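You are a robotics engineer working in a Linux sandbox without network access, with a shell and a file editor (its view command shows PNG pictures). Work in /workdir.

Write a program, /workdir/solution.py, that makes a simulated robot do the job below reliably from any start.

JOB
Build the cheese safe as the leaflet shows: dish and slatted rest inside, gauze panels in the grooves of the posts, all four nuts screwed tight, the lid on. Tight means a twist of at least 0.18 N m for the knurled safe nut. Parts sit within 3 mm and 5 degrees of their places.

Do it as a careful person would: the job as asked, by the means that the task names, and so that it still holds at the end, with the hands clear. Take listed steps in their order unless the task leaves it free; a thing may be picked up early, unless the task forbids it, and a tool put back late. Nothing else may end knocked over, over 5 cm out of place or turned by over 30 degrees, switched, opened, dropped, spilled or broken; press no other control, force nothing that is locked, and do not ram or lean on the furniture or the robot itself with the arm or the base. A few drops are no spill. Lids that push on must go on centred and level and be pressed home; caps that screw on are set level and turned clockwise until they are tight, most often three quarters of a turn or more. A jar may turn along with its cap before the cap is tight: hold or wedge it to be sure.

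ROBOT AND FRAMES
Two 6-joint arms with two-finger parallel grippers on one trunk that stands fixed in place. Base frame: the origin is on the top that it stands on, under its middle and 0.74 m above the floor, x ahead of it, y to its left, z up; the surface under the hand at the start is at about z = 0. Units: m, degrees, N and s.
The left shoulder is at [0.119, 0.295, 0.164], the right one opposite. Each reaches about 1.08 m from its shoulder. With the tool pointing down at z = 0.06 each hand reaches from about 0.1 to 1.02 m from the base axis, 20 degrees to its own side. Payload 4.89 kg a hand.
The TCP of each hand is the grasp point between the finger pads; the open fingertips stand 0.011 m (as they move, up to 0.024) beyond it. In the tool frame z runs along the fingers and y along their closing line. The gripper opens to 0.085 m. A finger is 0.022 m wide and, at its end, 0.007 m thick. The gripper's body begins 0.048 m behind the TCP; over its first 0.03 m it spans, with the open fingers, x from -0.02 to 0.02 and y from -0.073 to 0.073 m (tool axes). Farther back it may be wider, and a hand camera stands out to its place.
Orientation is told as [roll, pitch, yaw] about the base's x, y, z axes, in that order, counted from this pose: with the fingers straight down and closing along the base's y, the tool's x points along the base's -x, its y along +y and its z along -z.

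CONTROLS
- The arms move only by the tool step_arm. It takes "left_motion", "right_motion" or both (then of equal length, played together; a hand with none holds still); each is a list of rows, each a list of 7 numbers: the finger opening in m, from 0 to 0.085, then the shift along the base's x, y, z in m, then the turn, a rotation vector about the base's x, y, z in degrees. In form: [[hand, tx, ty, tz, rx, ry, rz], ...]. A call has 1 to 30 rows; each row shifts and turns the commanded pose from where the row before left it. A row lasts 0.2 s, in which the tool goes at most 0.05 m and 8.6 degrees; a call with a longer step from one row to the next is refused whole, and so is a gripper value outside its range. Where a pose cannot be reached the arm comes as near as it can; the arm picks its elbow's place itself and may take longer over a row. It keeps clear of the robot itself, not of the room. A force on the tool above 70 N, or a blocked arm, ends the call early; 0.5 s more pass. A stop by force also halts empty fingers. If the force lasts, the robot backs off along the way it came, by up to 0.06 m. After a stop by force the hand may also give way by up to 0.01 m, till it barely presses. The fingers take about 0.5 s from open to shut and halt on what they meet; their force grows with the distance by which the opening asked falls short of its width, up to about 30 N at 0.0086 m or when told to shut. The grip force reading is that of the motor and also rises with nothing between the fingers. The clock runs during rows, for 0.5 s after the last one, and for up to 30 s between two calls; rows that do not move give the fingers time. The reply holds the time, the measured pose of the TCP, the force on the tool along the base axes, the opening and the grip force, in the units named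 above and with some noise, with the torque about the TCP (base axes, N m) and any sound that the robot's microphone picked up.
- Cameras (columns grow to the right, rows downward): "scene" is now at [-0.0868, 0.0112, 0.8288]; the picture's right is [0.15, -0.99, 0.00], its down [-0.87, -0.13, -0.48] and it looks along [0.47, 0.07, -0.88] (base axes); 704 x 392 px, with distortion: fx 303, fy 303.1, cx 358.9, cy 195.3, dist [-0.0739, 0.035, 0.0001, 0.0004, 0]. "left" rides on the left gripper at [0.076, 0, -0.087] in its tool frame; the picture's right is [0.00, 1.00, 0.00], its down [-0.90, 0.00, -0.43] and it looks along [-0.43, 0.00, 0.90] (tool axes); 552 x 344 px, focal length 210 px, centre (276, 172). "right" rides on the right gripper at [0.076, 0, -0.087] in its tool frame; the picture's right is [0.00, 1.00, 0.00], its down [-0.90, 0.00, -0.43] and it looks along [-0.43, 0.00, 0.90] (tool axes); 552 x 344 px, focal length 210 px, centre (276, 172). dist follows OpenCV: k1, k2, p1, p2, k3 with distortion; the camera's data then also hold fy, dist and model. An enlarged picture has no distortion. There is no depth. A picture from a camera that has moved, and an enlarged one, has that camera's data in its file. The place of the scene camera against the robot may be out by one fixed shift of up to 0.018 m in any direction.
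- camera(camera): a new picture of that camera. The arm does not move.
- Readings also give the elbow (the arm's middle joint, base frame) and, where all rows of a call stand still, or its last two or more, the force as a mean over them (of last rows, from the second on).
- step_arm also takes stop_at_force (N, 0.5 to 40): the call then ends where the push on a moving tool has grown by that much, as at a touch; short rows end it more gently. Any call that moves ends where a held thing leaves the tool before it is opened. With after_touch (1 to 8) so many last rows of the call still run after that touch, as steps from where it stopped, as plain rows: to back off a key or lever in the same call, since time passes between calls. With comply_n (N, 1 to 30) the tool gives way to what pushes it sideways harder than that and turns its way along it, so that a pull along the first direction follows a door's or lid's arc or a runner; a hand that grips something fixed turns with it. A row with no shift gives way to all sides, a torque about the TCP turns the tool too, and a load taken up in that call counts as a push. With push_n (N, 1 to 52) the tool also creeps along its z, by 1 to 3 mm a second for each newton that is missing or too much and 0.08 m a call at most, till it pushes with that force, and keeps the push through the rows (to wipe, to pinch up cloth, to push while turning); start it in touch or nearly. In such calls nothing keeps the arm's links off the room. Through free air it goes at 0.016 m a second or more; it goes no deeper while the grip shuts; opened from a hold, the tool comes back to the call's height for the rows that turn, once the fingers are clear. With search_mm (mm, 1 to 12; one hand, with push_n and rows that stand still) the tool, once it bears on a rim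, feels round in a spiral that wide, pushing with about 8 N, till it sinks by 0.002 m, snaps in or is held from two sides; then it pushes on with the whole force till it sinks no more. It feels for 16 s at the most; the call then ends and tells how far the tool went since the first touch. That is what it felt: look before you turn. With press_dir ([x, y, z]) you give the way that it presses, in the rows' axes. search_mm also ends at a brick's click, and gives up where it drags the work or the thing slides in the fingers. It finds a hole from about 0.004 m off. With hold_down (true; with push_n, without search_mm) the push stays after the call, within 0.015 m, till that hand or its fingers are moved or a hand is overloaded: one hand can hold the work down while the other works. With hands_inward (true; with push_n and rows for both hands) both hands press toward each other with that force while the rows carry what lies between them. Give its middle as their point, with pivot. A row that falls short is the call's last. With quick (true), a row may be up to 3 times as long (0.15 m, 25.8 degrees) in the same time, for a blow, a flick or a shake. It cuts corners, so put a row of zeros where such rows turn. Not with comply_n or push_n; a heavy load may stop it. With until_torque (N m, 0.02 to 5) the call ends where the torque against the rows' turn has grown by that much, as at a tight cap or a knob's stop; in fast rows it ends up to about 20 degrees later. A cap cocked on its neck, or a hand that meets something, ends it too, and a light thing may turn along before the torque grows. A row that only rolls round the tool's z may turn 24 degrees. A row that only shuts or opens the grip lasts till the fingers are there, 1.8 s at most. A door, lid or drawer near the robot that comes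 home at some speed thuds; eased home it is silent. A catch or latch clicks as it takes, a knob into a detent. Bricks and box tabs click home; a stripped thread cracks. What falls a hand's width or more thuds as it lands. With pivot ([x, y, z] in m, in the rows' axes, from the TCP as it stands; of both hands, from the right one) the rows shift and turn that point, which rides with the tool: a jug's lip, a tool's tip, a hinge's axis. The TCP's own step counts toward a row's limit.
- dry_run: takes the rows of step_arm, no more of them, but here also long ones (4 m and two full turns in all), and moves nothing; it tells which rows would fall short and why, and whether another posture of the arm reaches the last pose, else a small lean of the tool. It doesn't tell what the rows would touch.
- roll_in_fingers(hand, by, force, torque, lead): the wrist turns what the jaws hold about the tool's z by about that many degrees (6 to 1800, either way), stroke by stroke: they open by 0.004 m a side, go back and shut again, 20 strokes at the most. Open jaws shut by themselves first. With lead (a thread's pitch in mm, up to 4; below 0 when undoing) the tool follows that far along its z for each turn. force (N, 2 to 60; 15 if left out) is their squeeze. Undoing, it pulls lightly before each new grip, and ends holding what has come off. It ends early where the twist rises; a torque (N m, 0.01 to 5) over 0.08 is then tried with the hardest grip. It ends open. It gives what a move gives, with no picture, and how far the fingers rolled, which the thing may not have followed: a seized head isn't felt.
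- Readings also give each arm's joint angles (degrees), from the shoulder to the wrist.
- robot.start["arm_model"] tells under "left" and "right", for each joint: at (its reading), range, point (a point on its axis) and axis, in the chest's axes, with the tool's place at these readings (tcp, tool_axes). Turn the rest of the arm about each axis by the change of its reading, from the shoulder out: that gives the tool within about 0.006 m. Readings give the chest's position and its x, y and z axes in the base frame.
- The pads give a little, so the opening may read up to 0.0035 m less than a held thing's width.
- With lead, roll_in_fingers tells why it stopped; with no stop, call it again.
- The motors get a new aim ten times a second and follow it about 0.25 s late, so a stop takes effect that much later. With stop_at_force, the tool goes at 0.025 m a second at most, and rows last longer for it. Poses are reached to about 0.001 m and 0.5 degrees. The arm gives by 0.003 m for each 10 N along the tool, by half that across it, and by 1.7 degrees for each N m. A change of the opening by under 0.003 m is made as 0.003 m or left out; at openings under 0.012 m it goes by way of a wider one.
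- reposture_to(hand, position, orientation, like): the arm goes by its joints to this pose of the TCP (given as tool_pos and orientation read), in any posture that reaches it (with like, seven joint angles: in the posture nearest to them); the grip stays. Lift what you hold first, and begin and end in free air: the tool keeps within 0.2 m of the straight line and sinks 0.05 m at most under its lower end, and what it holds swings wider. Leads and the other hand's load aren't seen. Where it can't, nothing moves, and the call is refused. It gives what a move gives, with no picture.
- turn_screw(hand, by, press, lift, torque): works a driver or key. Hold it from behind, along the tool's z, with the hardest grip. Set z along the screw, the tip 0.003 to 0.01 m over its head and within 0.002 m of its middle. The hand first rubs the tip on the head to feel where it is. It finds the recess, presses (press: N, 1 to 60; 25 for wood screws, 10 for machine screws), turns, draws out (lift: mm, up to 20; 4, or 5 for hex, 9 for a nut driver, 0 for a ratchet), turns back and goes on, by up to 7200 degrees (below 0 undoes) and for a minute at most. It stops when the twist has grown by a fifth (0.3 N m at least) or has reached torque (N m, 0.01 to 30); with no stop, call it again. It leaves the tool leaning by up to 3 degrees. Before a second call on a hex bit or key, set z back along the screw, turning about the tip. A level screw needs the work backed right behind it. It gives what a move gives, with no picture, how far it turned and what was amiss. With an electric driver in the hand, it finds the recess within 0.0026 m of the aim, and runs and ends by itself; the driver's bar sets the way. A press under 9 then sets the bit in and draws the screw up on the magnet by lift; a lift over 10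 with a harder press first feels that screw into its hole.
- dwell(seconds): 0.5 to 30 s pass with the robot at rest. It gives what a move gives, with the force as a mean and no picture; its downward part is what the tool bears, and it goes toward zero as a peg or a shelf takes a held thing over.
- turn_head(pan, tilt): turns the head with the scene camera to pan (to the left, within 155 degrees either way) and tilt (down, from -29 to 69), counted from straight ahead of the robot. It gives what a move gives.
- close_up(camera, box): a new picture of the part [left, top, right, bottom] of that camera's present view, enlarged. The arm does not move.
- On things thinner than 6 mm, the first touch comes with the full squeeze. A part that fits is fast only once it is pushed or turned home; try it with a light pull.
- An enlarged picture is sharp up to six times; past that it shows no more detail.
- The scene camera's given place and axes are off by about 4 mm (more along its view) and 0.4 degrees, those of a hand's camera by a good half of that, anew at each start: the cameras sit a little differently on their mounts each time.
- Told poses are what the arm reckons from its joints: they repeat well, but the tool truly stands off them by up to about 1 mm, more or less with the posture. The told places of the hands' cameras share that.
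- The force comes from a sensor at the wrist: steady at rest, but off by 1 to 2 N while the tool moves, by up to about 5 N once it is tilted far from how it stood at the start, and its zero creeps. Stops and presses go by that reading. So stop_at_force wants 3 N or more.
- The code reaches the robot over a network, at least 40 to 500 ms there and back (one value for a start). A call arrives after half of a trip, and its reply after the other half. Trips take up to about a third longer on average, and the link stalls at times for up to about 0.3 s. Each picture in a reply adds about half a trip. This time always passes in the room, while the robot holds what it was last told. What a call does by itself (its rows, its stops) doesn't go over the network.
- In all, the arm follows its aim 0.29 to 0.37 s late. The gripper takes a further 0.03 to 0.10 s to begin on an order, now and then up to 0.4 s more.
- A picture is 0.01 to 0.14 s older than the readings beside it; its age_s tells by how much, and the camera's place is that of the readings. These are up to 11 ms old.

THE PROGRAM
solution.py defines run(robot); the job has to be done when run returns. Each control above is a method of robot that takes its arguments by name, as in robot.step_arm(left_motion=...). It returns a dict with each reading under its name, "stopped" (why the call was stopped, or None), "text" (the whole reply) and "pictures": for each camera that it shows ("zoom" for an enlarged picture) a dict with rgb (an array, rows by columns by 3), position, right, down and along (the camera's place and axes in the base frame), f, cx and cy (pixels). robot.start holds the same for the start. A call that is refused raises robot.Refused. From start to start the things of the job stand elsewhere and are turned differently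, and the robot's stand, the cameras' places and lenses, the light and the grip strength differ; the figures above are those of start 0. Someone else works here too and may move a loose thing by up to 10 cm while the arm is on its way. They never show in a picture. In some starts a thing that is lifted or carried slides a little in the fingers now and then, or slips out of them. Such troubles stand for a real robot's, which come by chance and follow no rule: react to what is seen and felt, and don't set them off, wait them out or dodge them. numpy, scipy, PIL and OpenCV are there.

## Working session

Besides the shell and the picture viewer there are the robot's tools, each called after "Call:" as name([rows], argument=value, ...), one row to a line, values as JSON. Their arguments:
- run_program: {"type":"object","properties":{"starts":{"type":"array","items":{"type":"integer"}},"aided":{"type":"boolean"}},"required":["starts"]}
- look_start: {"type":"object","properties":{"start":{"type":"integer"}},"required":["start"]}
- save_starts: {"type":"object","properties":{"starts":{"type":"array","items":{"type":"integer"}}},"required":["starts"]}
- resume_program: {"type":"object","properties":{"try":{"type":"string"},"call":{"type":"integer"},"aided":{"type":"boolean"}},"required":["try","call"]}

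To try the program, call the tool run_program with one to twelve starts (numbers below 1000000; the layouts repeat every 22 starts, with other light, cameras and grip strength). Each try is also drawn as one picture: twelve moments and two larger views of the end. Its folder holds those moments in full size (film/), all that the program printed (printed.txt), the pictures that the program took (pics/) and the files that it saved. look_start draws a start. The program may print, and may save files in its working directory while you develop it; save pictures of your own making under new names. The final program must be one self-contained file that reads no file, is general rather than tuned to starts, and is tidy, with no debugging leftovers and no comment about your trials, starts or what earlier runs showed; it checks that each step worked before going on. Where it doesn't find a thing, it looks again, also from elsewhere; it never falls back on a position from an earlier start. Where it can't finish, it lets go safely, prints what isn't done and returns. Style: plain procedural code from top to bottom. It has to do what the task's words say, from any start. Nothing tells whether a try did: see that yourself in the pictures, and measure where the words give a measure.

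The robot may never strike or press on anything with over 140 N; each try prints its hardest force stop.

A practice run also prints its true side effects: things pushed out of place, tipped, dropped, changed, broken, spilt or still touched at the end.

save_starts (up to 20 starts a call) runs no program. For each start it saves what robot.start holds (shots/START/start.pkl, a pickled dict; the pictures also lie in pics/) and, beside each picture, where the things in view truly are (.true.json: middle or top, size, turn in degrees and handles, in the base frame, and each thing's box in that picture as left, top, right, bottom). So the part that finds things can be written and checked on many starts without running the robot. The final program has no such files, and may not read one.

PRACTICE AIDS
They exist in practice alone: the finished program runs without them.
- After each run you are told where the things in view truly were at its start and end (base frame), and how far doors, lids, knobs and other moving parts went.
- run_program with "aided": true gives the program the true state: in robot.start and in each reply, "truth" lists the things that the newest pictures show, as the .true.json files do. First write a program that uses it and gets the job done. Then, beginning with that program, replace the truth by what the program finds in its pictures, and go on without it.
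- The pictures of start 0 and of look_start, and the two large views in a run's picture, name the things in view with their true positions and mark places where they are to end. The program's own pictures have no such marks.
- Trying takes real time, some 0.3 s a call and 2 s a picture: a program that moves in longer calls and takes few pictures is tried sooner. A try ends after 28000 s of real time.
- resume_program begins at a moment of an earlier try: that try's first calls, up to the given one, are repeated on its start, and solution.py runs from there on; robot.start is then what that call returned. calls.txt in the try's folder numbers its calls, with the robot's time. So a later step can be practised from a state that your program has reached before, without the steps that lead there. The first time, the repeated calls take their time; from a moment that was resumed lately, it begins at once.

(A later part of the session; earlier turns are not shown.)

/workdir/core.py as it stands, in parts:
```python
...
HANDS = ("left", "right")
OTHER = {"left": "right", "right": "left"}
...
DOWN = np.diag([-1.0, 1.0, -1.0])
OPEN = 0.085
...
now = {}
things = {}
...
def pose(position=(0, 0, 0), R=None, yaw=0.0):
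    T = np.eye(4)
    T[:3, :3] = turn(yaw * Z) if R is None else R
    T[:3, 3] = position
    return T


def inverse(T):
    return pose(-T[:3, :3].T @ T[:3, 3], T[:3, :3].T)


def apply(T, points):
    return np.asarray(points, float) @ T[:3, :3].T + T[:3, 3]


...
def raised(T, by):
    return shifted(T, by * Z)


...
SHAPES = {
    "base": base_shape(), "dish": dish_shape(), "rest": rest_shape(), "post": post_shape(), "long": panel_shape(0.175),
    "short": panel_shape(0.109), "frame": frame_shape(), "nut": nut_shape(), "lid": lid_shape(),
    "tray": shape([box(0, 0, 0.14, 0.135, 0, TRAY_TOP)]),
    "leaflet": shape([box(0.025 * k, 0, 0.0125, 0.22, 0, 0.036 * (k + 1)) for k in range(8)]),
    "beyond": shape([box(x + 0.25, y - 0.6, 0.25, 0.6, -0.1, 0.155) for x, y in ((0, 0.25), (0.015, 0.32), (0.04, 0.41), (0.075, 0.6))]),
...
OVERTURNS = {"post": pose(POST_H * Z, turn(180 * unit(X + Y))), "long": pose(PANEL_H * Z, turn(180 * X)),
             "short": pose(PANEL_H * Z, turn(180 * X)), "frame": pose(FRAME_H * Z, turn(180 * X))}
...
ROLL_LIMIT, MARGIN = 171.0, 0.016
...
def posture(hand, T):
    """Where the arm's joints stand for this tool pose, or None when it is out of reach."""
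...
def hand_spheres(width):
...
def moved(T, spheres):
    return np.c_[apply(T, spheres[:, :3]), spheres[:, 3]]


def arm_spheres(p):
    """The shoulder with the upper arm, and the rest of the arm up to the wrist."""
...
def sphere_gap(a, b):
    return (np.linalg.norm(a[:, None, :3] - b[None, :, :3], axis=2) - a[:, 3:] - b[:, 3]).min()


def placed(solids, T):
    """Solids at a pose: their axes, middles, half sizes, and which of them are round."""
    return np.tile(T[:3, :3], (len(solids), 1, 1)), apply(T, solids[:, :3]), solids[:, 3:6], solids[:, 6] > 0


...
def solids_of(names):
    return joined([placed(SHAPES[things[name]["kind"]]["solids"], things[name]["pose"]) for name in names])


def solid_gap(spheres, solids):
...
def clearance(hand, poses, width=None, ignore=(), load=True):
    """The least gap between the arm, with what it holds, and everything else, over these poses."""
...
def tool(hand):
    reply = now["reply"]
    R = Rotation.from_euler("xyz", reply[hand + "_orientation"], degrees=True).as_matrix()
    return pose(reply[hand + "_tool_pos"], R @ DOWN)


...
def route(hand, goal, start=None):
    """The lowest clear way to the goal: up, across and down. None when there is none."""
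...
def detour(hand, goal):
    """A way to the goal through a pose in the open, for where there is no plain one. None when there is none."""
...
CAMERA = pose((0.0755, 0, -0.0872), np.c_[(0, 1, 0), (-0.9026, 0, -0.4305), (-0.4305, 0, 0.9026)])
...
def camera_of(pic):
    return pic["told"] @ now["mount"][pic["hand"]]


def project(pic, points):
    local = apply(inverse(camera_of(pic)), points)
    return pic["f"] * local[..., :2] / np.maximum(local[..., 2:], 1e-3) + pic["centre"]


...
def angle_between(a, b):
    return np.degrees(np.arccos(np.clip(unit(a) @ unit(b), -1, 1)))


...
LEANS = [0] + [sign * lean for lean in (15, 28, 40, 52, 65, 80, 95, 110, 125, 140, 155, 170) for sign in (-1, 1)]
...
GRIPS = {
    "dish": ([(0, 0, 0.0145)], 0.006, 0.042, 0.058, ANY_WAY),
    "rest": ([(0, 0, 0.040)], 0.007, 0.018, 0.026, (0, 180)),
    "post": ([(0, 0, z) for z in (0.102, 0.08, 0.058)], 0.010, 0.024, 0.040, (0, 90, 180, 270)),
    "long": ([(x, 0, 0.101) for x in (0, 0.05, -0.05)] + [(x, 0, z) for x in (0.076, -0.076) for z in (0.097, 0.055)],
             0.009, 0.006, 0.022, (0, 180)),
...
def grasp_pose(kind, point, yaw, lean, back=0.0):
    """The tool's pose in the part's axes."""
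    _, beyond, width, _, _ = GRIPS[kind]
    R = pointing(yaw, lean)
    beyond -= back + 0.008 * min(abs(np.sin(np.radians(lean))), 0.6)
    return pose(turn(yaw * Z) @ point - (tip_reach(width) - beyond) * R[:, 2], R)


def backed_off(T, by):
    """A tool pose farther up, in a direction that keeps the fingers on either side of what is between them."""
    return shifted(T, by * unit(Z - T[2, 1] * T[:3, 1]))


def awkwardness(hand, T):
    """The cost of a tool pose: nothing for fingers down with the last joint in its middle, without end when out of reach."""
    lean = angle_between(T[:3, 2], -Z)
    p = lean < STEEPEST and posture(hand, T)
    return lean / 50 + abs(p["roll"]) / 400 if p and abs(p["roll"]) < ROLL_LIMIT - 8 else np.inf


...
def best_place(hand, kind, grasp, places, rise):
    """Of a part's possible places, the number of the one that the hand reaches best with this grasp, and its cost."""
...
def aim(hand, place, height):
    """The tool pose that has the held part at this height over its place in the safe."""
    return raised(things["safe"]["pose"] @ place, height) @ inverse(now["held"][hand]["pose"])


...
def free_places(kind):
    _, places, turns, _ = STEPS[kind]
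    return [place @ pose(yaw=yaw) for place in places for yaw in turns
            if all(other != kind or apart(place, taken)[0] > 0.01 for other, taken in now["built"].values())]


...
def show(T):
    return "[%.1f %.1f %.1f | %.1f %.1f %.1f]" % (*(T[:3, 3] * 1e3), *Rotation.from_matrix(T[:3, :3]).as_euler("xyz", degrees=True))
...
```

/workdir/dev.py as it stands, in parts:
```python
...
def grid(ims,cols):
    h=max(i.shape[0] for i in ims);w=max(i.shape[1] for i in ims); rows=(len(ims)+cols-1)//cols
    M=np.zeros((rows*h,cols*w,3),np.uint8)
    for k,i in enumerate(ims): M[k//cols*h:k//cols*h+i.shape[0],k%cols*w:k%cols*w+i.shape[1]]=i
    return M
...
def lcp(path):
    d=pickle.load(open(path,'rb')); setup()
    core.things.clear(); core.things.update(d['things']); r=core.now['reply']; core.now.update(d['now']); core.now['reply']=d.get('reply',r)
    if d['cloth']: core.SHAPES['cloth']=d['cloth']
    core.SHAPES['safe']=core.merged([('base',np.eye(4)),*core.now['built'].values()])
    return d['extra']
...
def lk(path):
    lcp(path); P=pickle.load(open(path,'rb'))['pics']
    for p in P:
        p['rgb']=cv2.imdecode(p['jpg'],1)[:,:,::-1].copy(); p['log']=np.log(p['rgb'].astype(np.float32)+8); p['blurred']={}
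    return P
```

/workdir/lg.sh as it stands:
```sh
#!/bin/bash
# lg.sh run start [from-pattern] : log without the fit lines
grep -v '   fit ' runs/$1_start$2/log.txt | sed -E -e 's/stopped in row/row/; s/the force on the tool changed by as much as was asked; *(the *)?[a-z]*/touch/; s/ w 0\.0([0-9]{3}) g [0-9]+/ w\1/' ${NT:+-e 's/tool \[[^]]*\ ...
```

```bash
cd /workdir && cat > t24.py <<'EOF'
import sys,itertools,collections
from dev import *
from core import *
import core
def why(hand,T,width,ignore):
    mine=hand_spheres(width); other=OTHER[hand]
    others = moved(tool(other), hand_spheres(OPEN))
    if posture(other, tool(other)): others = np.vstack([others, *arm_spheres(posture(other, tool(other)))])
    p=posture(hand,T)
    if p is None: return (-1,'reach')
    if abs(p['roll'])>ROLL_LIMIT: return (-1,'roll')
    upper,lower=arm_spheres(p); end=moved(T,mine); out=[]
    for n in things:
        if n in ignore: continue
        for lab,S in (('upper',upper[:-3]),('lower',lower),('hand',end)): out.append((solid_gap(S,solids_of([n])),lab+':'+n))
    out.append((sphere_gap(end,upper)-0.005,'self')); out.append((sphere_gap(np.vstack([upper[:-3],lower,end]),others)-0.02,'other arm'))
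    return min(out)
if __name__=='__main__':
  lcp(sys.argv[1]); name=sys.argv[2]
  for n in sys.argv[3:]: things.pop(n)
  print({n:show(t['pose']) for n,t in things.items() if n[:4] in ('post','shor','long')})
  kind=things[name]['kind']
  points,_,_,wide,yaws=GRIPS[kind]
  parts=[things[name]["pose"]] + ([things[name]["pose"] @ OVERTURNS[kind]] if kind in OVERTURNS else [])
  body=placed(SHAPES[kind]["solids"], np.eye(4))
  for hand in HANDS:
    print(hand, show(tool(hand)@pose(R=DOWN)))
    rows=[]
    for (ip,part), point, yaw, lean, back in itertools.product(enumerate(parts), points, yaws, LEANS, (0, 0.005)):
      g=grasp_pose(kind,point,yaw,lean,back); T=part@g
      if awkwardness(hand,T)==np.inf: continue
      own=solid_gap(moved(g, hand_spheres(wide)), body)
      if own<0.0005: continue
      c=why(hand,T,wide,[name]); c2=min(why(hand,backed_off(T,h),wide,[name]) for h in (0.02,0.03,0.06))
      rows.append((min(c[0],c2[0]),c,c2,own,ip,point[2],yaw,lean,back,angle_between(T[:3,2],-Z)))
    rows.sort(reverse=True); print(len(rows))
    for r in rows[:14]: print("c %.1f %s up %.1f %s"%(r[1][0]*1e3,r[1][1],r[2][0]*1e3,r[2][1]),r[4:9],"%.0f"%r[9])
EOF
./lg.sh 034 232 | grep -E "CHECKPOINT stuck"; ./lg.sh 034 224 | grep -E "CHECKPOINT stuck"; python3 t24.py runs/034_start232/cp_221.pkl "post 4" "post 5" "post 6" 2>&1 | cut -c1-600;  python3 t24.py runs/034_start224/cp_347.pkl "post 5" "post 6" "post 7" 2>&1 | cut -c1-600
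```

```text
 381.4 CHECKPOINT stuck post 4 call 221 wall 1391 cpu 82
 570.5 CHECKPOINT stuck post 4 call 340 wall 2299 cpu 128
 644.3 CHECKPOINT stuck post 5 call 347 wall 2566 cpu 138
 932.3 CHECKPOINT stuck post 5 call 504 wall 4116 cpu 205
1481.5 CHECKPOINT stuck post 5 call 771 wall 6519 cpu 448
{'long 0': '[375.1 435.8 7.5 | 0.2 -0.2 90.3]', 'long 1': '[440.1 436.1 7.2 | 0.2 -0.2 90.3]', 'short 2': '[305.5 366.4 7.5 | 0.2 -0.2 90.3]', 'short 3': '[304.8 504.4 7.9 | 0.2 -0.2 90.3]', 'post 7': '[224.6 534.0 8.4 | 0.2 -0.2 90.3]', 'post 4': '[123.1 321.2 11.8 | -13.0 76.5 -4.9]'}
left [500.1 348.5 371.3 | -0.2 52.1 70.0]
45
c -4.5 hand:short 2 up -4.3 hand:short 2 (1, 0.058, 270, 140, 0) 37
c -4.5 hand:short 2 up -4.3 hand:short 2 (0, 0.058, 0, -40, 0) 37
c -5.6 hand:short 2 up 13.9 hand:short 2 (0, 0.102, 0, -52, 0.005) 25
c -6.9 hand:short 2 up 5.0 self (0, 0.08, 0, -52, 0.005) 25
c -7.4 hand:short 2 up -6.9 hand:short 2 (1, 0.058, 270, 140, 0.005) 37
c -7.4 hand:short 2 up -6.9 hand:short 2 (0, 0.058, 0, -40, 0.005) 37
c -7.6 hand:short 2 up 1.5 self (0, 0.08, 0, -52, 0) 25
c -10.5 hand:short 2 up 9.2 hand:short 2 (0, 0.102, 0, -52, 0) 25
c -10.8 self up -7.9 self (1, 0.08, 270, 140, 0.005) 37
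c -13.1 hand:short 2 up 4.7 hand:short 2 (0, 0.102, 0, -40, 0.005) 37
c -14.0 self up -12.0 self (1, 0.08, 270, 140, 0) 37
c -14.7 hand:short 2 up -0.8 hand:short 2 (1, 0.102, 270, 155, 0) 52
c -14.9 self up -10.5 self (0, 0.102, 0, -65, 0.005) 12
c -16.1 hand:short 2 up -0.2 hand:short 2 (1, 0.102, 270, 155, 0.005) 52
right [586.6 -95.7 370.9 | 0.4 52.4 -47.7]
221
c -11.2 hand:short 2 up -5.8 hand:long 0 (0, 0.102, 180, 40, 0.005) 37
c -13.1 hand:short 2 up 4.0 lower:mast (0, 0.102, 0, -40, 0.005) 37
c -14.2 hand:short 2 up -3.2 hand:short 2 (0, 0.102, 180, 40, 0) 37
c -14.3 hand:short 2 up -15.0 lower:mast (0, 0.058, 180, 40, 0.005) 37
c -14.3 hand:short 2 up -15.0 lower:mast (1, 0.058, 90, -140, 0.005) 37
c -15.6 hand:short 2 up -13.0 hand:short 2 (0, 0.08, 180, 40, 0.005) 37
c -15.7 hand:short 2 up -15.9 hand:short 2 (0, 0.08, 180, 40, 0) 37
c -17.5 hand:short 2 up 0.6 hand:short 2 (0, 0.102, 0, -40, 0) 37
c -17.2 hand:short 2 up -17.6 hand:short 2 (0, 0.058, 180, 40, 0) 37
c -17.2 hand:short 2 up -17.6 hand:short 2 (1, 0.058, 90, -140, 0) 37
c -16.5 lower:mast up -17.9 lower:mast (0, 0.102, 0, -52, 0.005) 25
c -16.5 lower:mast up -17.9 lower:mast (0, 0.102, 180, 52, 0.005) 25
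c -17.2 lower:mast up -18.6 lower:mast (0, 0.102, 0, -52, 0) 25
c -17.2 lower:mast up -18.6 lower:mast (0, 0.102, 180, 52, 0) 25
{'long 0': '[426.6 435.8 8.2 | -0.3 -0.1 90.3]', 'long 1': '[491.6 436.1 8.6 | -0.3 -0.1 90.3]', 'short 2': '[357.0 366.4 7.7 | -0.3 -0.1 90.3]', 'short 3': '[356.3 504.4 7.9 | -0.3 -0.1 90.3]', 'post 5': '[268.1 399.2 29.9 | -28.4 88.8 22.1]'}
left [500.0 348.3 371.4 | 0.4 51.8 70.3]
64
c 0.6 hand:short 2 up 1.2 lower:mast (1, 0.08, 270, 95, 0.005) 4
c -0.4 hand:short 2 up 6.2 hand:short 2 (1, 0.102, 270, 110, 0) 19
c -0.4 hand:short 2 up 2.3 lower:mast (1, 0.08, 270, 95, 0) 4
c 8.3 self up -1.1 lower:mast (1, 0.102, 270, 95, 0) 4
c -1.4 hand:short 2 up 7.2 hand:short 2 (1, 0.102, 270, 110, 0.005) 19
c 8.1 self up -1.7 lower:mast (1, 0.102, 270, 95, 0.005) 4
c -5.8 hand:short 3 up -3.4 hand:short 2 (1, 0.058, 270, 110, 0.005) 19
c -7.8 hand:short 2 up -4.0 hand:short 2 (0, 0.058, 0, -80, 0.005) 9
c -8.4 hand:short 2 up -3.9 hand:short 2 (0, 0.08, 0, -95, 0.005) 6
c -8.9 hand:short 3 up -4.0 hand:short 2 (1, 0.058, 270, 110, 0) 19
c -9.5 hand:short 2 up -3.8 hand:short 2 (1, 0.058, 270, 95, 0.005) 4
c -9.8 hand:short 3 up -10.1 hand:short 3 (0, 0.08, 0, -80, 0) 9
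c -10.3 hand:short 3 up -10.3 hand:short 3 (0, 0.102, 0, -95, 0) 6
c -10.6 hand:short 3 up -10.6 hand:short 3 (0, 0.102, 0, -95, 0.005) 6
right [586.6 -95.1 371.4 | -0.4 51.8 -48.3]
61
c -40.7 lower:mast up -41.9 lower:mast (1, 0.102, 270, 95, 0.005) 4
c -40.6 lower:mast up -42.0 lower:mast (1, 0.102, 270, 95, 0) 4
c -40.4 lower:mast up -42.2 lower:mast (0, 0.058, 0, -95, 0) 6
c -40.8 lower:mast up -42.5 lower:mast (0, 0.058, 0, -95, 0.005) 6
c -44.1 lower:mast up -46.3 lower:mast (0, 0.102, 0, -110, 0) 21
c -44.8 lower:mast up -46.8 lower:mast (0, 0.102, 0, -110, 0.005) 21
c -45.9 lower:mast up -47.1 lower:mast (1, 0.058, 270, 80, 0) 11
c -46.2 lower:mast up -47.3 lower:mast (1, 0.058, 270, 80, 0.005) 11
c -49.6 lower:mast up -49.5 lower:mast (1, 0.08, 270, 80, 0) 11
c -49.1 lower:mast up -49.6 lower:mast (0, 0.08, 0, -110, 0) 21
c -49.7 lower:mast up -49.5 lower:mast (1, 0.08, 270, 80, 0.005) 11
c -49.5 lower:mast up -49.9 lower:mast (0, 0.08, 0, -110, 0.005) 21
c -50.7 lower:mast up -49.6 lower:mast (1, 0.102, 270, 80, 0.005) 11
c -50.9 lower:mast up -49.9 lower:mast (1, 0.102, 270, 80, 0) 11
```

```bash
cd /workdir && ./lg.sh 034 232 | tail -12; cat > t25.py <<'EOF'
from t24 import *
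lcp('runs/034_start232/cp_378.pkl')
hand='left'; held=now['held'][hand]; print(held['name'], show(held['pose']), show(tool(hand)@pose(R=DOWN)))
kind='post'; places=free_places(kind); grasp=inverse(held['pose'])
c,k=best_place(hand,kind,grasp,[things['safe']['pose']@p for p in places],.174); print(c,k)
goal=aim(hand,places[k],.144+.026); print(show(goal@pose(R=DOWN)), clearance(hand,[goal]), clearance(hand,[tool(hand)]), posture(hand,goal)['roll'], posture(hand,tool(hand))['roll'])
print(why(hand,tool(hand),.024,[held['name']]))
for h in np.arange(0,.3,.02): print(h, clearance(hand,[raised(tool(hand),h)]), why(hand,raised(tool(hand),h),.024,[held['name']]))
print(route(hand,goal) is None, detour(hand,goal) is None)
EOF
python3 t25.py
```

```text
 620.5 option [223.8 467.8 11.4 | -2.0 -14.0 -180.0] 0.57 gap 2.9
 620.5 option [223.8 468.0 11.2 | -14.0 2.2 -89.9] 0.50 gap 2.7
 620.5 option [223.9 469.1 11.4 | 3.0 13.9 1.8] 0.54 gap 2.9
 620.5 option [223.9 468.9 11.5 | 13.9 -2.8 90.8] 0.59 gap 3.0
 620.5 inspected post 6 2 [223.9 468.9 11.5 | 13.9 -2.9 91.0] 0.59 hunt [0.35 0.13 0.1 ]
 620.5 LOCATED post 6 [0.238 0.466 0.068] tilt 14 TRUE [([0.238, 0.466, 0.068], 90.0, 14)]
 620.5 plan post 6 cost 1.16 [0.0 0.0 116.0 | 0.0 0.0 0.0]
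 634.5 at grasp post 6 True [-0.6 0.4 0.2 | 0.0 0.1 0.2] tool [251.5 463.8 125.0 | 13.9 -2.7 90.4] F [-0.1, -0.3, 0.6] T [0.09, -0.03, 0.01] w403
 635.6 closed tool [251.5 463.8 125.1 | 13.8 -2.7 90.4] F [-0.7, 0.1, 0.7] T [0.07, -0.06, 0.01] w243
 638.2 Traceback (most recent call last):
TypeError: object of type 'NoneType' has no len()
 638.2 CHECKPOINT failed call 378 wall 2659 cpu 148
post 6 [0.4 0.3 115.9 | -179.9 0.1 179.8] [251.4 463.5 160.3 | 13.8 -2.7 90.4]
0.2633047388956862 1
[350.4 4.1 300.4 | -0.0 0.0 0.3] 0.02599946629886408 -0.0010080779426278746 39.97364491179298 51.8169706162338
(np.float64(-0.0010080779426278746), 'lower:mast')
0.0 -0.0010080779426278746 (np.float64(-0.0010080779426278746), 'lower:mast')
0.02 -0.0028585281467825713 (np.float64(-0.0028585281467825713), 'lower:mast')
0.04 -0.003967687691363117 (np.float64(-0.003967687691363117), 'lower:mast')
0.06 -0.004513154481584555 (np.float64(-0.004513154481584555), 'lower:mast')
0.08 -0.0046044242344653735 (np.float64(-0.0046044242344653735), 'lower:mast')
0.1 -0.004304378756867275 (np.float64(-0.004304378756867275), 'lower:mast')
0.12 -0.0036437196422272194 (np.float64(-0.0036437196422272194), 'lower:mast')
0.14 -0.002630589754303983 (np.float64(-0.002630589754303983), 'lower:mast')
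0.16 -0.001256984823396215 (np.float64(-0.001256984823396215), 'lower:mast')
0.18 0.0004969603577398701 (np.float64(0.0004969603577398701), 'lower:mast')
0.2 0.0026601035814247803 (np.float64(0.0026601035814247803), 'lower:mast')
0.22 0.00526839946715453 (np.float64(0.00526839946715453), 'lower:mast')
0.24 0.008363711489726575 (np.float64(0.008363711489726575), 'lower:mast')
0.26 0.011993192954477913 (np.float64(0.011993192954477913), 'lower:mast')
0.28 0.016209190253182112 (np.float64(0.016209190253182112), 'lower:mast')
True True
```

View /workdir/runs/034_start232/film.png

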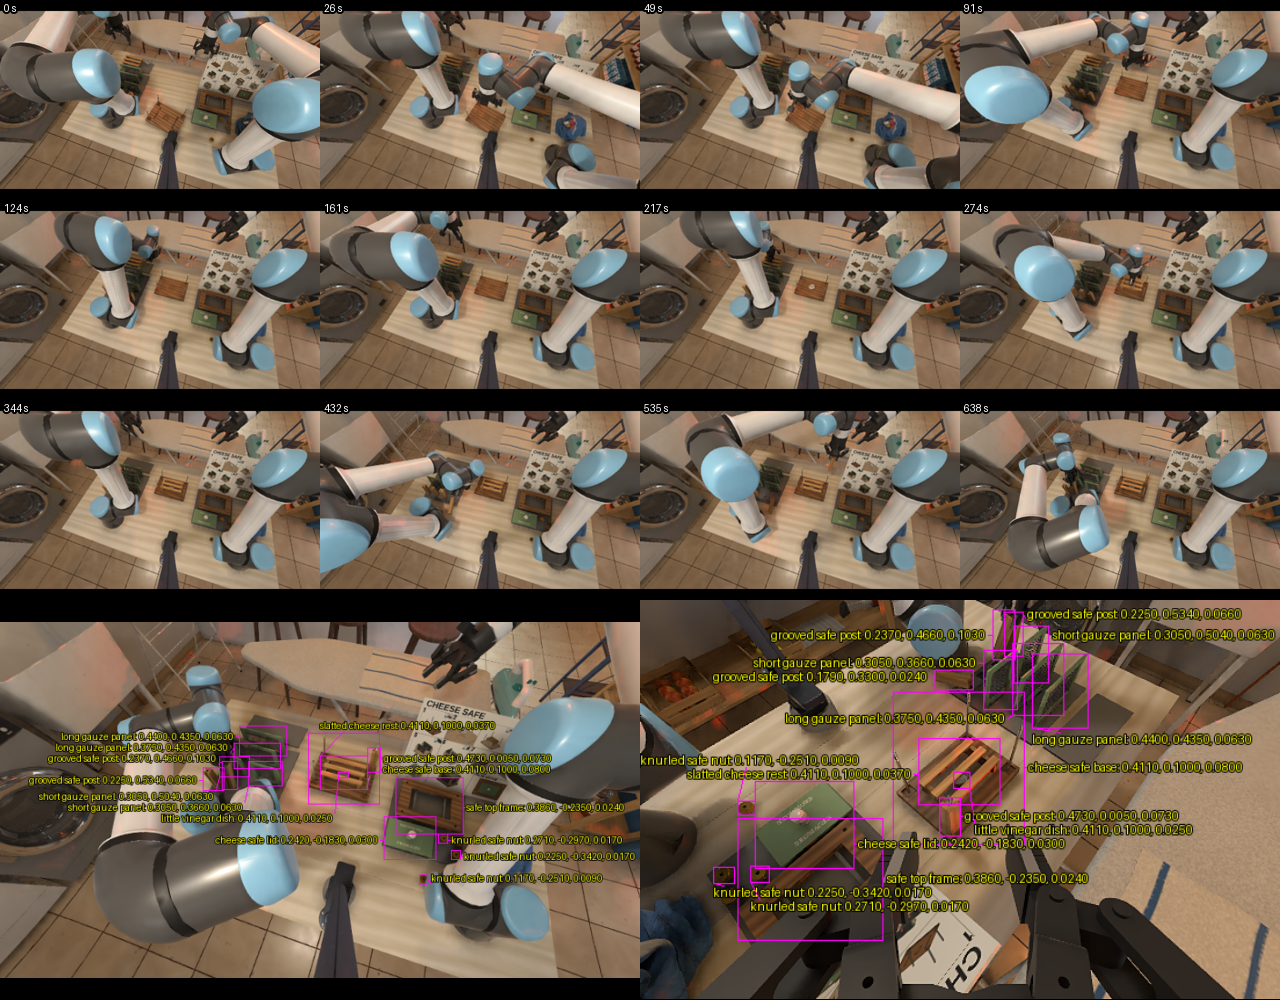

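```bash
cd /workdir && W=230 ./lg.sh 030 240 "long 1 done" | awk '/frame/{exit}1' | grep -v -E "side view|kept" | head -90
```

```text
 698.6 CHECKPOINT long 1 done call 335 wall 3786 cpu 62
 698.6 plan short 2 cost 0.27 [0.0 0.0 116.4 | 0.0 0.0 0.0]
 718.4 at grasp short 2 True [-0.5 0.7 0.5 | 0.2 0.1 -0.1] tool [303.3 316.7 123.6 | -1.2 0.1 90.1] F [0.5, 0.7, -0.2] T [-0.09, 0.04, 0.01] w220
 719.8 closed tool [303.3 316.7 123.8 | -1.1 0.1 90.1] F [-0.2, 0.7, 0.3] T [-0.08, 0.02, 0.03] w060
 728.7 held short 2 [-0.5 -0.5 -1.9 | 0.7 -0.2 0.0] 0.51 wide [-0.6 -0.6 -2.4 | 0.7 -0.1 0.1] 0.52 
 733.6 held short 2 [-0.1 0.3 -0.3 | 0.0 -0.0 0.2] 0.48 wide [-0.1 0.3 -0.4 | -0.0 0.0 0.2] 0.45 
 733.6 lined up [1.2 -0.2 125.8 | 0.2 -0.6 -0.2] safe [408.7 51.5 -0.3 | 0.2 -0.0 90.5]
 733.6 CHECKPOINT short 2 lined up call 355 wall 3949 cpu 66
 741.3 STOP row 18 (left hand): touch [399.9 146.7 250.1 | 0.6 -4.3 0.6] F [1.7, 0.8, 3.0] T [-0.11, 0.21, 0.0] w060 
 741.3 swung False [0.8 -0.1 116.9 | -0.0 -4.7 -0.3] tool [399.9 146.7 250.1 | 0.6 -4.3 0.6] F [1.7, 0.8, 3.0] T [-0.11, 0.21, 0.0] w060
 741.3 in grooves False [0.8 -0.1 116.9 | -0.0 -4.7 -0.3] tool [399.9 146.7 250.1 | 0.6 -4.3 0.6] F [1.7, 0.8, 3.0] T [-0.11, 0.21, 0.0] w060
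 746.8 held short 2 [0.0 -0.2 -0.1 | 0.0 0.3 -0.0] 0.51 wide [-0.3 -0.3 -0.2 | -0.0 0.6 -0.0] 0.50 
 751.5 held short 2 [-0.0 0.4 -0.2 | -0.1 0.2 0.2] 0.49 wide [-0.2 0.4 -0.3 | -0.1 0.4 0.1] 0.47 
 751.5 lined up [-0.3 -0.1 125.7 | 0.1 0.1 -0.1] safe [408.5 51.6 -0.1 | 0.2 0.0 90.5]
 751.5 CHECKPOINT short 2 lined up call 369 wall 4062 cpu 68
 758.3 STOP row 14 (left hand): touch [400.7 146.8 250.5 | 0.8 -5.0 1.0] F [1.3, 1.0, 3.6] T [-0.01, 0.2, -0.02] w060 
 758.3 swung False [2.1 0.6 117.5 | 0.2 -4.9 -0.1] tool [400.7 146.8 250.5 | 0.8 -5.0 1.0] F [1.3, 1.0, 3.6] T [-0.01, 0.2, -0.02] w060
 758.3 in grooves False [2.1 0.6 117.5 | 0.2 -4.9 -0.1] tool [400.7 146.8 250.5 | 0.8 -5.0 1.0] F [1.3, 1.0, 3.6] T [-0.01, 0.2, -0.02] w060
 763.6 held short 2 [-0.1 -0.1 0.1 | 0.0 0.1 -0.0] 0.50 wide [-0.2 -0.1 0.2 | 0.0 0.1 -0.0] 0.50 
 768.3 held short 2 [-0.0 -0.1 -0.3 | 0.0 0.2 -0.0] 0.50 wide [-0.2 -0.1 -0.4 | -0.0 0.3 -0.0] 0.48 
 768.3 lined up [-0.8 0.2 125.3 | 0.1 0.4 -0.0] safe [408.9 51.4 0.1 | 0.2 -0.0 90.5]
 768.3 CHECKPOINT short 2 lined up call 383 wall 4155 cpu 70
 775.7 STOP row 17 (left hand): touch [400.3 147.3 250.7 | 0.6 -5.5 1.0] F [0.6, 0.9, 0.7] T [-0.12, 0.13, 0.0] w060 
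 775.7 swung False [2.1 0.7 117.7 | 0.0 -5.2 -0.0] tool [400.3 147.3 250.7 | 0.6 -5.5 1.0] F [0.6, 0.9, 0.7] T [-0.12, 0.13, 0.0] w060
 775.7 in grooves False [2.1 0.7 117.7 | 0.0 -5.2 -0.0] tool [400.3 147.3 250.7 | 0.6 -5.5 1.0] F [0.6, 0.9, 0.7] T [-0.12, 0.13, 0.0] w060
 781.2 held short 2 [-0.0 0.0 0.2 | -0.0 0.1 0.0] 0.49 wide [-0.1 0.0 0.2 | -0.0 0.2 0.0] 0.48 
 785.9 held short 2 [-0.2 0.1 0.2 | -0.0 0.1 0.0] 0.48 wide [-0.3 0.1 0.3 | -0.1 0.2 0.0] 0.47 
 785.9 lined up [-1.0 -0.4 125.7 | -0.4 0.3 0.0] safe [408.7 51.5 -0.4 | 0.2 -0.0 90.5]
 785.9 CHECKPOINT short 2 lined up call 397 wall 4244 cpu 71
 799.2 STOP row 12 (left hand): touch [400.6 145.8 243.5 | 1.0 -3.8 0.9] F [-0.3, 0.7, 3.2] T [0.02, -0.13, 0.03] w060 
 799.2 swung False [-1.2 0.2 110.3 | 0.5 -3.3 -0.1] tool [400.6 145.8 243.5 | 1.0 -3.8 0.9] F [-0.3, 0.7, 3.2] T [0.02, -0.13, 0.03] w060
 799.2 in grooves False [-1.2 0.2 110.3 | 0.5 -3.3 -0.1] tool [400.6 145.8 243.5 | 1.0 -3.8 0.9] F [-0.3, 0.7, 3.2] T [0.02, -0.13, 0.03] w060
 804.6 held short 2 [-0.1 0.1 -0.2 | -0.0 -0.4 -0.1] 0.52 wide [0.1 0.1 -0.2 | 0.0 -0.7 -0.1] 0.51 
 809.3 held short 2 [0.5 -0.1 -0.2 | 0.0 -0.1 0.0] 0.50 wide [0.6 -0.1 -0.2 | 0.0 -0.2 0.0] 0.47 
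 809.3 lined up [0.0 1.0 125.2 | 0.3 -0.1 -0.0] safe [408.4 51.6 -0.2 | 0.1 -0.1 90.6]
 809.3 CHECKPOINT short 2 lined up call 412 wall 4394 cpu 73
 816.8 STOP row 18 (left hand): touch [399.5 147.0 250.7 | 0.5 -5.4 1.0] F [1.2, 0.9, 3.2] T [-0.15, 0.15, 0.01] w060 
 816.8 swung False [2.1 0.4 117.7 | -0.1 -5.3 -0.0] tool [399.5 147.0 250.7 | 0.5 -5.4 1.0] F [1.2, 0.9, 3.2] T [-0.15, 0.15, 0.01] w060
 816.8 in grooves False [2.1 0.4 117.7 | -0.1 -5.3 -0.0] tool [399.5 147.0 250.7 | 0.5 -5.4 1.0] F [1.2, 0.9, 3.2] T [-0.15, 0.15, 0.01] w060
 822.4 held short 2 [-0.2 0.0 0.4 | 0.0 0.1 0.0] 0.51 wide [-0.3 0.0 0.5 | 0.0 0.2 0.0] 0.50 
 827.2 held short 2 [0.1 -0.0 -0.2 | 0.0 0.1 -0.0] 0.47 wide [-0.1 -0.1 -0.3 | 0.0 0.2 -0.0] 0.46 
 827.2 lined up [-0.7 0.1 125.1 | -0.1 0.2 0.0] safe [408.4 51.4 -0.2 | 0.1 -0.1 90.6]
 827.2 CHECKPOINT short 2 lined up call 426 wall 4482 cpu 75
 834.7 STOP row 18 (left hand): touch [400.1 146.8 250.5 | 0.7 -5.6 1.0] F [1.2, 0.4, 2.7] T [-0.08, 0.14, 0.02] w060 
 834.7 swung False [2.8 0.6 117.4 | 0.1 -5.3 -0.1] tool [400.1 146.8 250.5 | 0.7 -5.6 1.0] F [1.2, 0.4, 2.7] T [-0.08, 0.14, 0.02] w060
 834.7 in grooves False [2.8 0.6 117.4 | 0.1 -5.3 -0.1] tool [400.1 146.8 250.5 | 0.7 -5.6 1.0] F [1.2, 0.4, 2.7] T [-0.08, 0.14, 0.02] w060
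 838.5 TROUBLE the short 2 did not go in
 838.5 CHECKPOINT trouble short 2 call 430 wall 4529 cpu 75
 850.0 STOP row 12 (left hand): touch [304.2 316.1 123.7 | -0.2 -0.5 90.6] F [0.6, 0.7, -0.6] T [-0.1, 0.03, 0.01] w060 
 871.3 spots []
 871.3 option [303.4 314.6 10.2 | -0.1 -0.0 -89.6] 0.48 gap 2.3
 871.3 inspected short 2 2 [303.5 314.6 10.4 | -0.0 0.0 -89.6] 0.56 hunt 0.46
 883.8 option [304.4 315.4 9.2 | 0.3 0.2 -89.6] 0.57 gap 1.2
 883.8 inspected short 2 2 [304.1 315.3 9.6 | 0.0 0.0 -89.6] 0.53 hunt 0.47
 883.8 plan short 2 cost 0.26 [0.0 0.0 116.4 | 0.0 0.0 180.0]
 901.2 at grasp short 2 True [-0.1 0.7 0.1 | 0.6 0.0 -0.3] tool [303.3 315.1 126.1 | -2.2 0.0 90.7] F [0.1, 0.5, -0.2] T [-0.1, 0.0, 0.02] w220
 902.6 closed tool [302.9 315.0 126.2 | -1.9 0.0 90.6] F [-0.3, 0.6, -0.2] T [-0.07, 0.09, 0.01] w060
 911.1 held short 2 [-0.5 0.2 0.1 | 0.1 -0.0 -0.0] 0.57 wide [-0.6 0.1 0.1 | 0.1 0.0 -0.0] 0.61 SLID
 916.0 held short 2 [-0.3 -0.1 0.2 | 0.0 0.1 -0.1] 0.56 wide [-0.4 -0.1 0.2 | 0.0 0.2 -0.1] 0.55 
 916.0 lined up [0.1 0.4 125.7 | 0.5 -0.0 -0.3] safe [408.8 51.6 -0.4 | 0.1 -0.1 90.6]
 916.0 CHECKPOINT short 2 lined up call 472 wall 4813 cpu 89
 933.0 swung True [-1.0 -0.1 102.6 | -0.3 0.2 0.0] tool [407.9 145.6 239.0 | 0.3 -0.2 0.7] F [0.5, 0.4, -1.0] T [-0.02, 0.09, 0.03] w060
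 935.6 in grooves True [-0.4 0.1 90.9 | 0.2 0.1 0.0] tool [407.5 146.5 227.3 | -0.2 -0.1 0.7] F [0.2, 0.6, -0.8] T [-0.08, 0.03, 0.01] w060
 942.5 STOP row 5 (left hand): touch tool [407.0 146.3 139.4 | 0.0 0.3 0.7] F [0.3, 0.9, 0.0] T [-0.11, -0.02, 0.02] w060 
 942.5 seated [0.7 -0.0 3.0 | -0.0 -0.3 0.0] tool [407.0 146.3 139.4 | 0.0 0.3 0.7] F [0.3, 0.9, 0.0] T [-0.11, -0.02, 0.02] w060
 951.4 STOP row 4 (left hand): touch tool [406.6 146.2 139.2 | 0.0 -0.1 0.7] F [0.5, 0.5, 0.4] T [-0.11, 0.01, 0.0] w060 
 951.4 seated [0.3 0.1 2.8 | -0.0 0.1 0.0] tool [406.6 146.2 139.2 | 0.0 -0.1 0.7] F [0.5, 0.5, 0.4] T [-0.11, 0.01, 0.0] w060
 955.3 placed short 2 [0.0 1.4 0.8 | 0.6 0.0 0.1] 0.66
 955.3 CHECKPOINT short 2 done call 483 wall 5126 cpu 90
 955.3 plan short 3 cost 0.84 [-4.5 0.0 117.8 | 0.0 -15.0 0.0]
 971.5 at grasp short 3 True [0.1 0.2 -0.0 | 0.3 0.6 -0.2] tool [304.3 449.6 125.2 | -1.0 -14.4 90.3] F [-0.5, 0.5, -0.1] T [-0.07, -0.1, 0.01] w220
 972.9 closed tool [304.3 449.5 125.2 | -0.9 -14.4 90.3] F [-0.4, 0.4, 0.2] T [-0.07, -0.08, 0.01] w060
 982.5 held short 3 [-0.1 -0.0 -0.1 | -0.0 0.0 -0.2] 0.64 wide [-1.2 -0.1 -0.5 | 0.1 0.6 -0.1] 0.64 
 987.4 held short 3 [0.2 -0.0 -0.1 | 0.1 0.0 -0.1] 0.62 wide [-0.7 -0.1 -0.3 | 0.1 0.5 0.0] 0.62 
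 987.4 lined up [-0.3 -0.1 125.7 | -0.1 -0.3 -0.2] safe [408.5 51.1 -0.1 | 0.2 0.0 90.9]
 987.4 CHECKPOINT short 3 lined up call 503 wall 5246 cpu 93
1004.4 swung True [1.0 0.6 103.0 | -0.1 -0.2 0.1] tool [406.7 -43.1 240.6 | -0.1 -14.4 0.9] F [1.0, 1.0, -0.5] T [-0.13, 0.14, -0.05] w060
1007.2 in grooves True [-0.3 -0.3 90.4 | 0.1 0.3 0.2] tool [406.5 -44.4 228.0 | 0.1 -13.9 0.9] F [0.6, 0.6, -0.5] T [-0.05, 0.05, 0.0] w060
1014.7 STOP row 8 (left hand): touch tool [406.3 -44.0 138.3 | -0.1 -14.4 0.9] F [0.5, 0.6, 0.2] T [-0.07, 0.01, -0.02] w060 
1014.7 seated [0.8 -0.3 0.7 | -0.1 -0.2 0.1] tool [406.3 -44.0 138.3 | -0.1 -14.4 0.9] F [0.5, 0.6, 0.2] T [-0.07, 0.01, -0.02] w060
1018.6 placed short 3 [-0.0 -1.9 1.0 | -0.6 -0.0 -0.1] 0.77
1018.6 CHECKPOINT short 3 done call 512 wall 5425 cpu 94
```

```bash
cd /workdir && for d in runs/030_* runs/026_*; do echo "$d: $(grep -E 'swung|in grooves' $d/log.txt | awk '{printf "%s ", ($2=="swung")? "s" substr($3,1,1) : "g" substr($4,1,1)}') | $(grep -E 'SLIP|TROUBLE' $d/log.txt | cut -c1-50 | tr '\n' ';' | cut -c1-400)"; done
```

```text
runs/030_start222: sF gF sT gT sT gT sT gT sT gT  | 
runs/030_start224:  |  279.7 SLIP post 5 tool [275.0 402.6 158.9 | 0.2 -; 279.7 TROUBLE the post 5 slipped out of the finge; 357.9 TROUBLE no hand can take the post 5;
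runs/030_start232:  | 
runs/030_start233: sT gT sT gT sT gT sT gT  | 
runs/030_start234: sT gT sT gT sT gT sT gT  |  159.7 TROUBLE the dish is not where it was;1055.1 SLIP nut 1 tool [331.7 226.7 171.9 | 0.2 -6;1055.1 TROUBLE the nut 1 slipped out of the finger;
runs/030_start235: sF gF sT gT sT gT sT gT sT gT  | 
runs/030_start236: sT gT sF gF sT gT sT gT sT gT  | 
runs/030_start238:  |  417.0 SLIP post 6 tool [388.7 290.7 279.9 | 0.5 -; 417.0 TROUBLE the post 6 slipped out of the finge;
runs/030_start239: sT gT sT gT sT gT sT gT  |  825.8 SLIP nut 0 tool [432.9 -400.6 149.1 | -0.2 ; 825.8 TROUBLE the nut 0 slipped out of the finger;
runs/030_start240: sF gF sF gF sT gT sT gT sF gF sF gF sF gF sF gF sF gF sF gF sT gT sT gT  |  838.5 TROUBLE the short 2 did not go in;
runs/030_start241: sT gT sF gF sT gT sT gT sF gF sF gF sF gF sF gF sF gF sF gF  |  609.4 SLIP short 3 tool [254.0 399.3 161.3 | -0.2; 609.4 TROUBLE the short 3 slipped out of the fing; 784.4 TROUBLE the short 3 did not go in; 869.9 TROUBLE no hand can take the short 3;
runs/026_start176:  | 
runs/026_start177: sT gT sT gF sF gF sT gT sT gT sF gF sF gF sT gT  |  570.8 TROUBLE the long 1 did not go in;
runs/026_start178: sT gT sT gT sT gT sT gT  | 
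runs/026_start179: sT gT sT gF sT gF sF gF sF gF sT gF  |  434.8 TROUBLE the post 6 is not where it was; 546.6 TROUBLE the post 7 is not where it was; 717.7 TROUBLE the long 0 did not go in; 913.2 TROUBLE the long 1 did not go in;1056.1 TROUBLE the long 1 did not go in;1227.7 TROUBLE the fingers did not get hold of the;1352.8 TROUBLE the long 1 did not go in;
runs/026_start180: sT gT sT gT sT gT sT gT  | 
runs/026_start181: sT gT sT gT sT gT sT gT  |  581.9 TROUBLE the long 0 did not go in; 687.2 TROUBLE the long 0 did not go in; 789.7 TROUBLE the long 0 did not go in;
runs/026_start182: sT gT sT gT sT gT sT gT  |  212.6 SLIP rest tool [595.2 423.9 188.2 | 0.1 -0.; 212.6 TROUBLE the rest slipped out of the fingers;
runs/026_start183: sT gT sT gT sT gT sT gT  |  872.1 SLIP nut 1 tool [358.9 -261.4 122.5 | -0.1 ; 872.1 TROUBLE the nut 1 slipped out of the finger;
runs/026_start184: sT gF sT gF sT gT sT gT sF gF sT gT sT gT  |  477.4 TROUBLE the long 1 did not go in;
runs/026_start185: sT gT sT gT sT gT sF gF sF gF sF gF sT gT  |  751.3 TROUBLE the short 3 did not go in;
runs/026_start186: sT gT sT gF sT gF  |  798.8 TROUBLE the long 0 did not go in; 883.6 TROUBLE no hand can take the long 0;
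runs/026_start187: sT gT sT gT sT gT sF gF sT gT  | 
```

```bash
cd /workdir && ls runs/030_start240/k_*stuck* runs/030_start241/k_*stuck* runs/030_start222/k_*stuck* runs/030_start235/k_*stuck* runs/030_start236/k_*stuck*; cat > t26.py <<'EOF'
import sys
from dev import *
from core import *
ims=[]
for f in sys.argv[1:]:
    P=lk(f); held=now['held']['left']; name=held['name']; kind=things[name]['kind']; T=things[name]['pose']
    end=np.sign(apply(inverse(held["pose"]), CAMERA[:3, 3])[0]); c=apply(T,end*SHAPES[kind]['solids'][0,3]*X)
    for p in P:
        uv=project(p,c); r=int(0.03*p['f']/np.linalg.norm(camera_of(p)[:3,3]-c)); s=300/(2*r)
        M=np.float32([[s,0,150-s*uv[0]],[0,s,150-s*uv[1]]])
        im=cv2.warpAffine(p['rgb'][:,:,::-1].copy(),M,(300,300),flags=cv2.INTER_CUBIC)
        im=np.uint8(255*(im/255.)**0.7)
        cv2.putText(im,f[-28:-9],(3,12),0,.4,(255,255,255)); ims.append(im)
cv2.imwrite('v/a.png',grid(ims,4))
EOF
python3 t26.py $(ls runs/030_start240/k_*stuck* | sed -n '3,6p') $(ls runs/030_start241/k_*stuck* | sed -n '2,5p')
```

```text
runs/030_start222/k_003_stuck.pkl
runs/030_start235/k_003_stuck.pkl
runs/030_start236/k_005_stuck.pkl
runs/030_start240/k_003_stuck.pkl
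runs/030_start240/k_006_stuck.pkl
runs/030_start240/k_013_stuck.pkl
runs/030_start240/k_016_stuck.pkl
runs/030_start240/k_019_stuck.pkl
runs/030_start240/k_022_stuck.pkl
runs/030_start240/k_025_stuck.pkl
runs/030_start240/k_028_stuck.pkl
runs/030_start241/k_005_stuck.pkl
runs/030_start241/k_014_stuck.pkl
runs/030_start241/k_017_stuck.pkl
runs/030_start241/k_020_stuck.pkl
runs/030_start241/k_023_stuck.pkl
runs/030_start241/k_026_stuck.pkl
runs/030_start241/k_029_stuck.pkl
```

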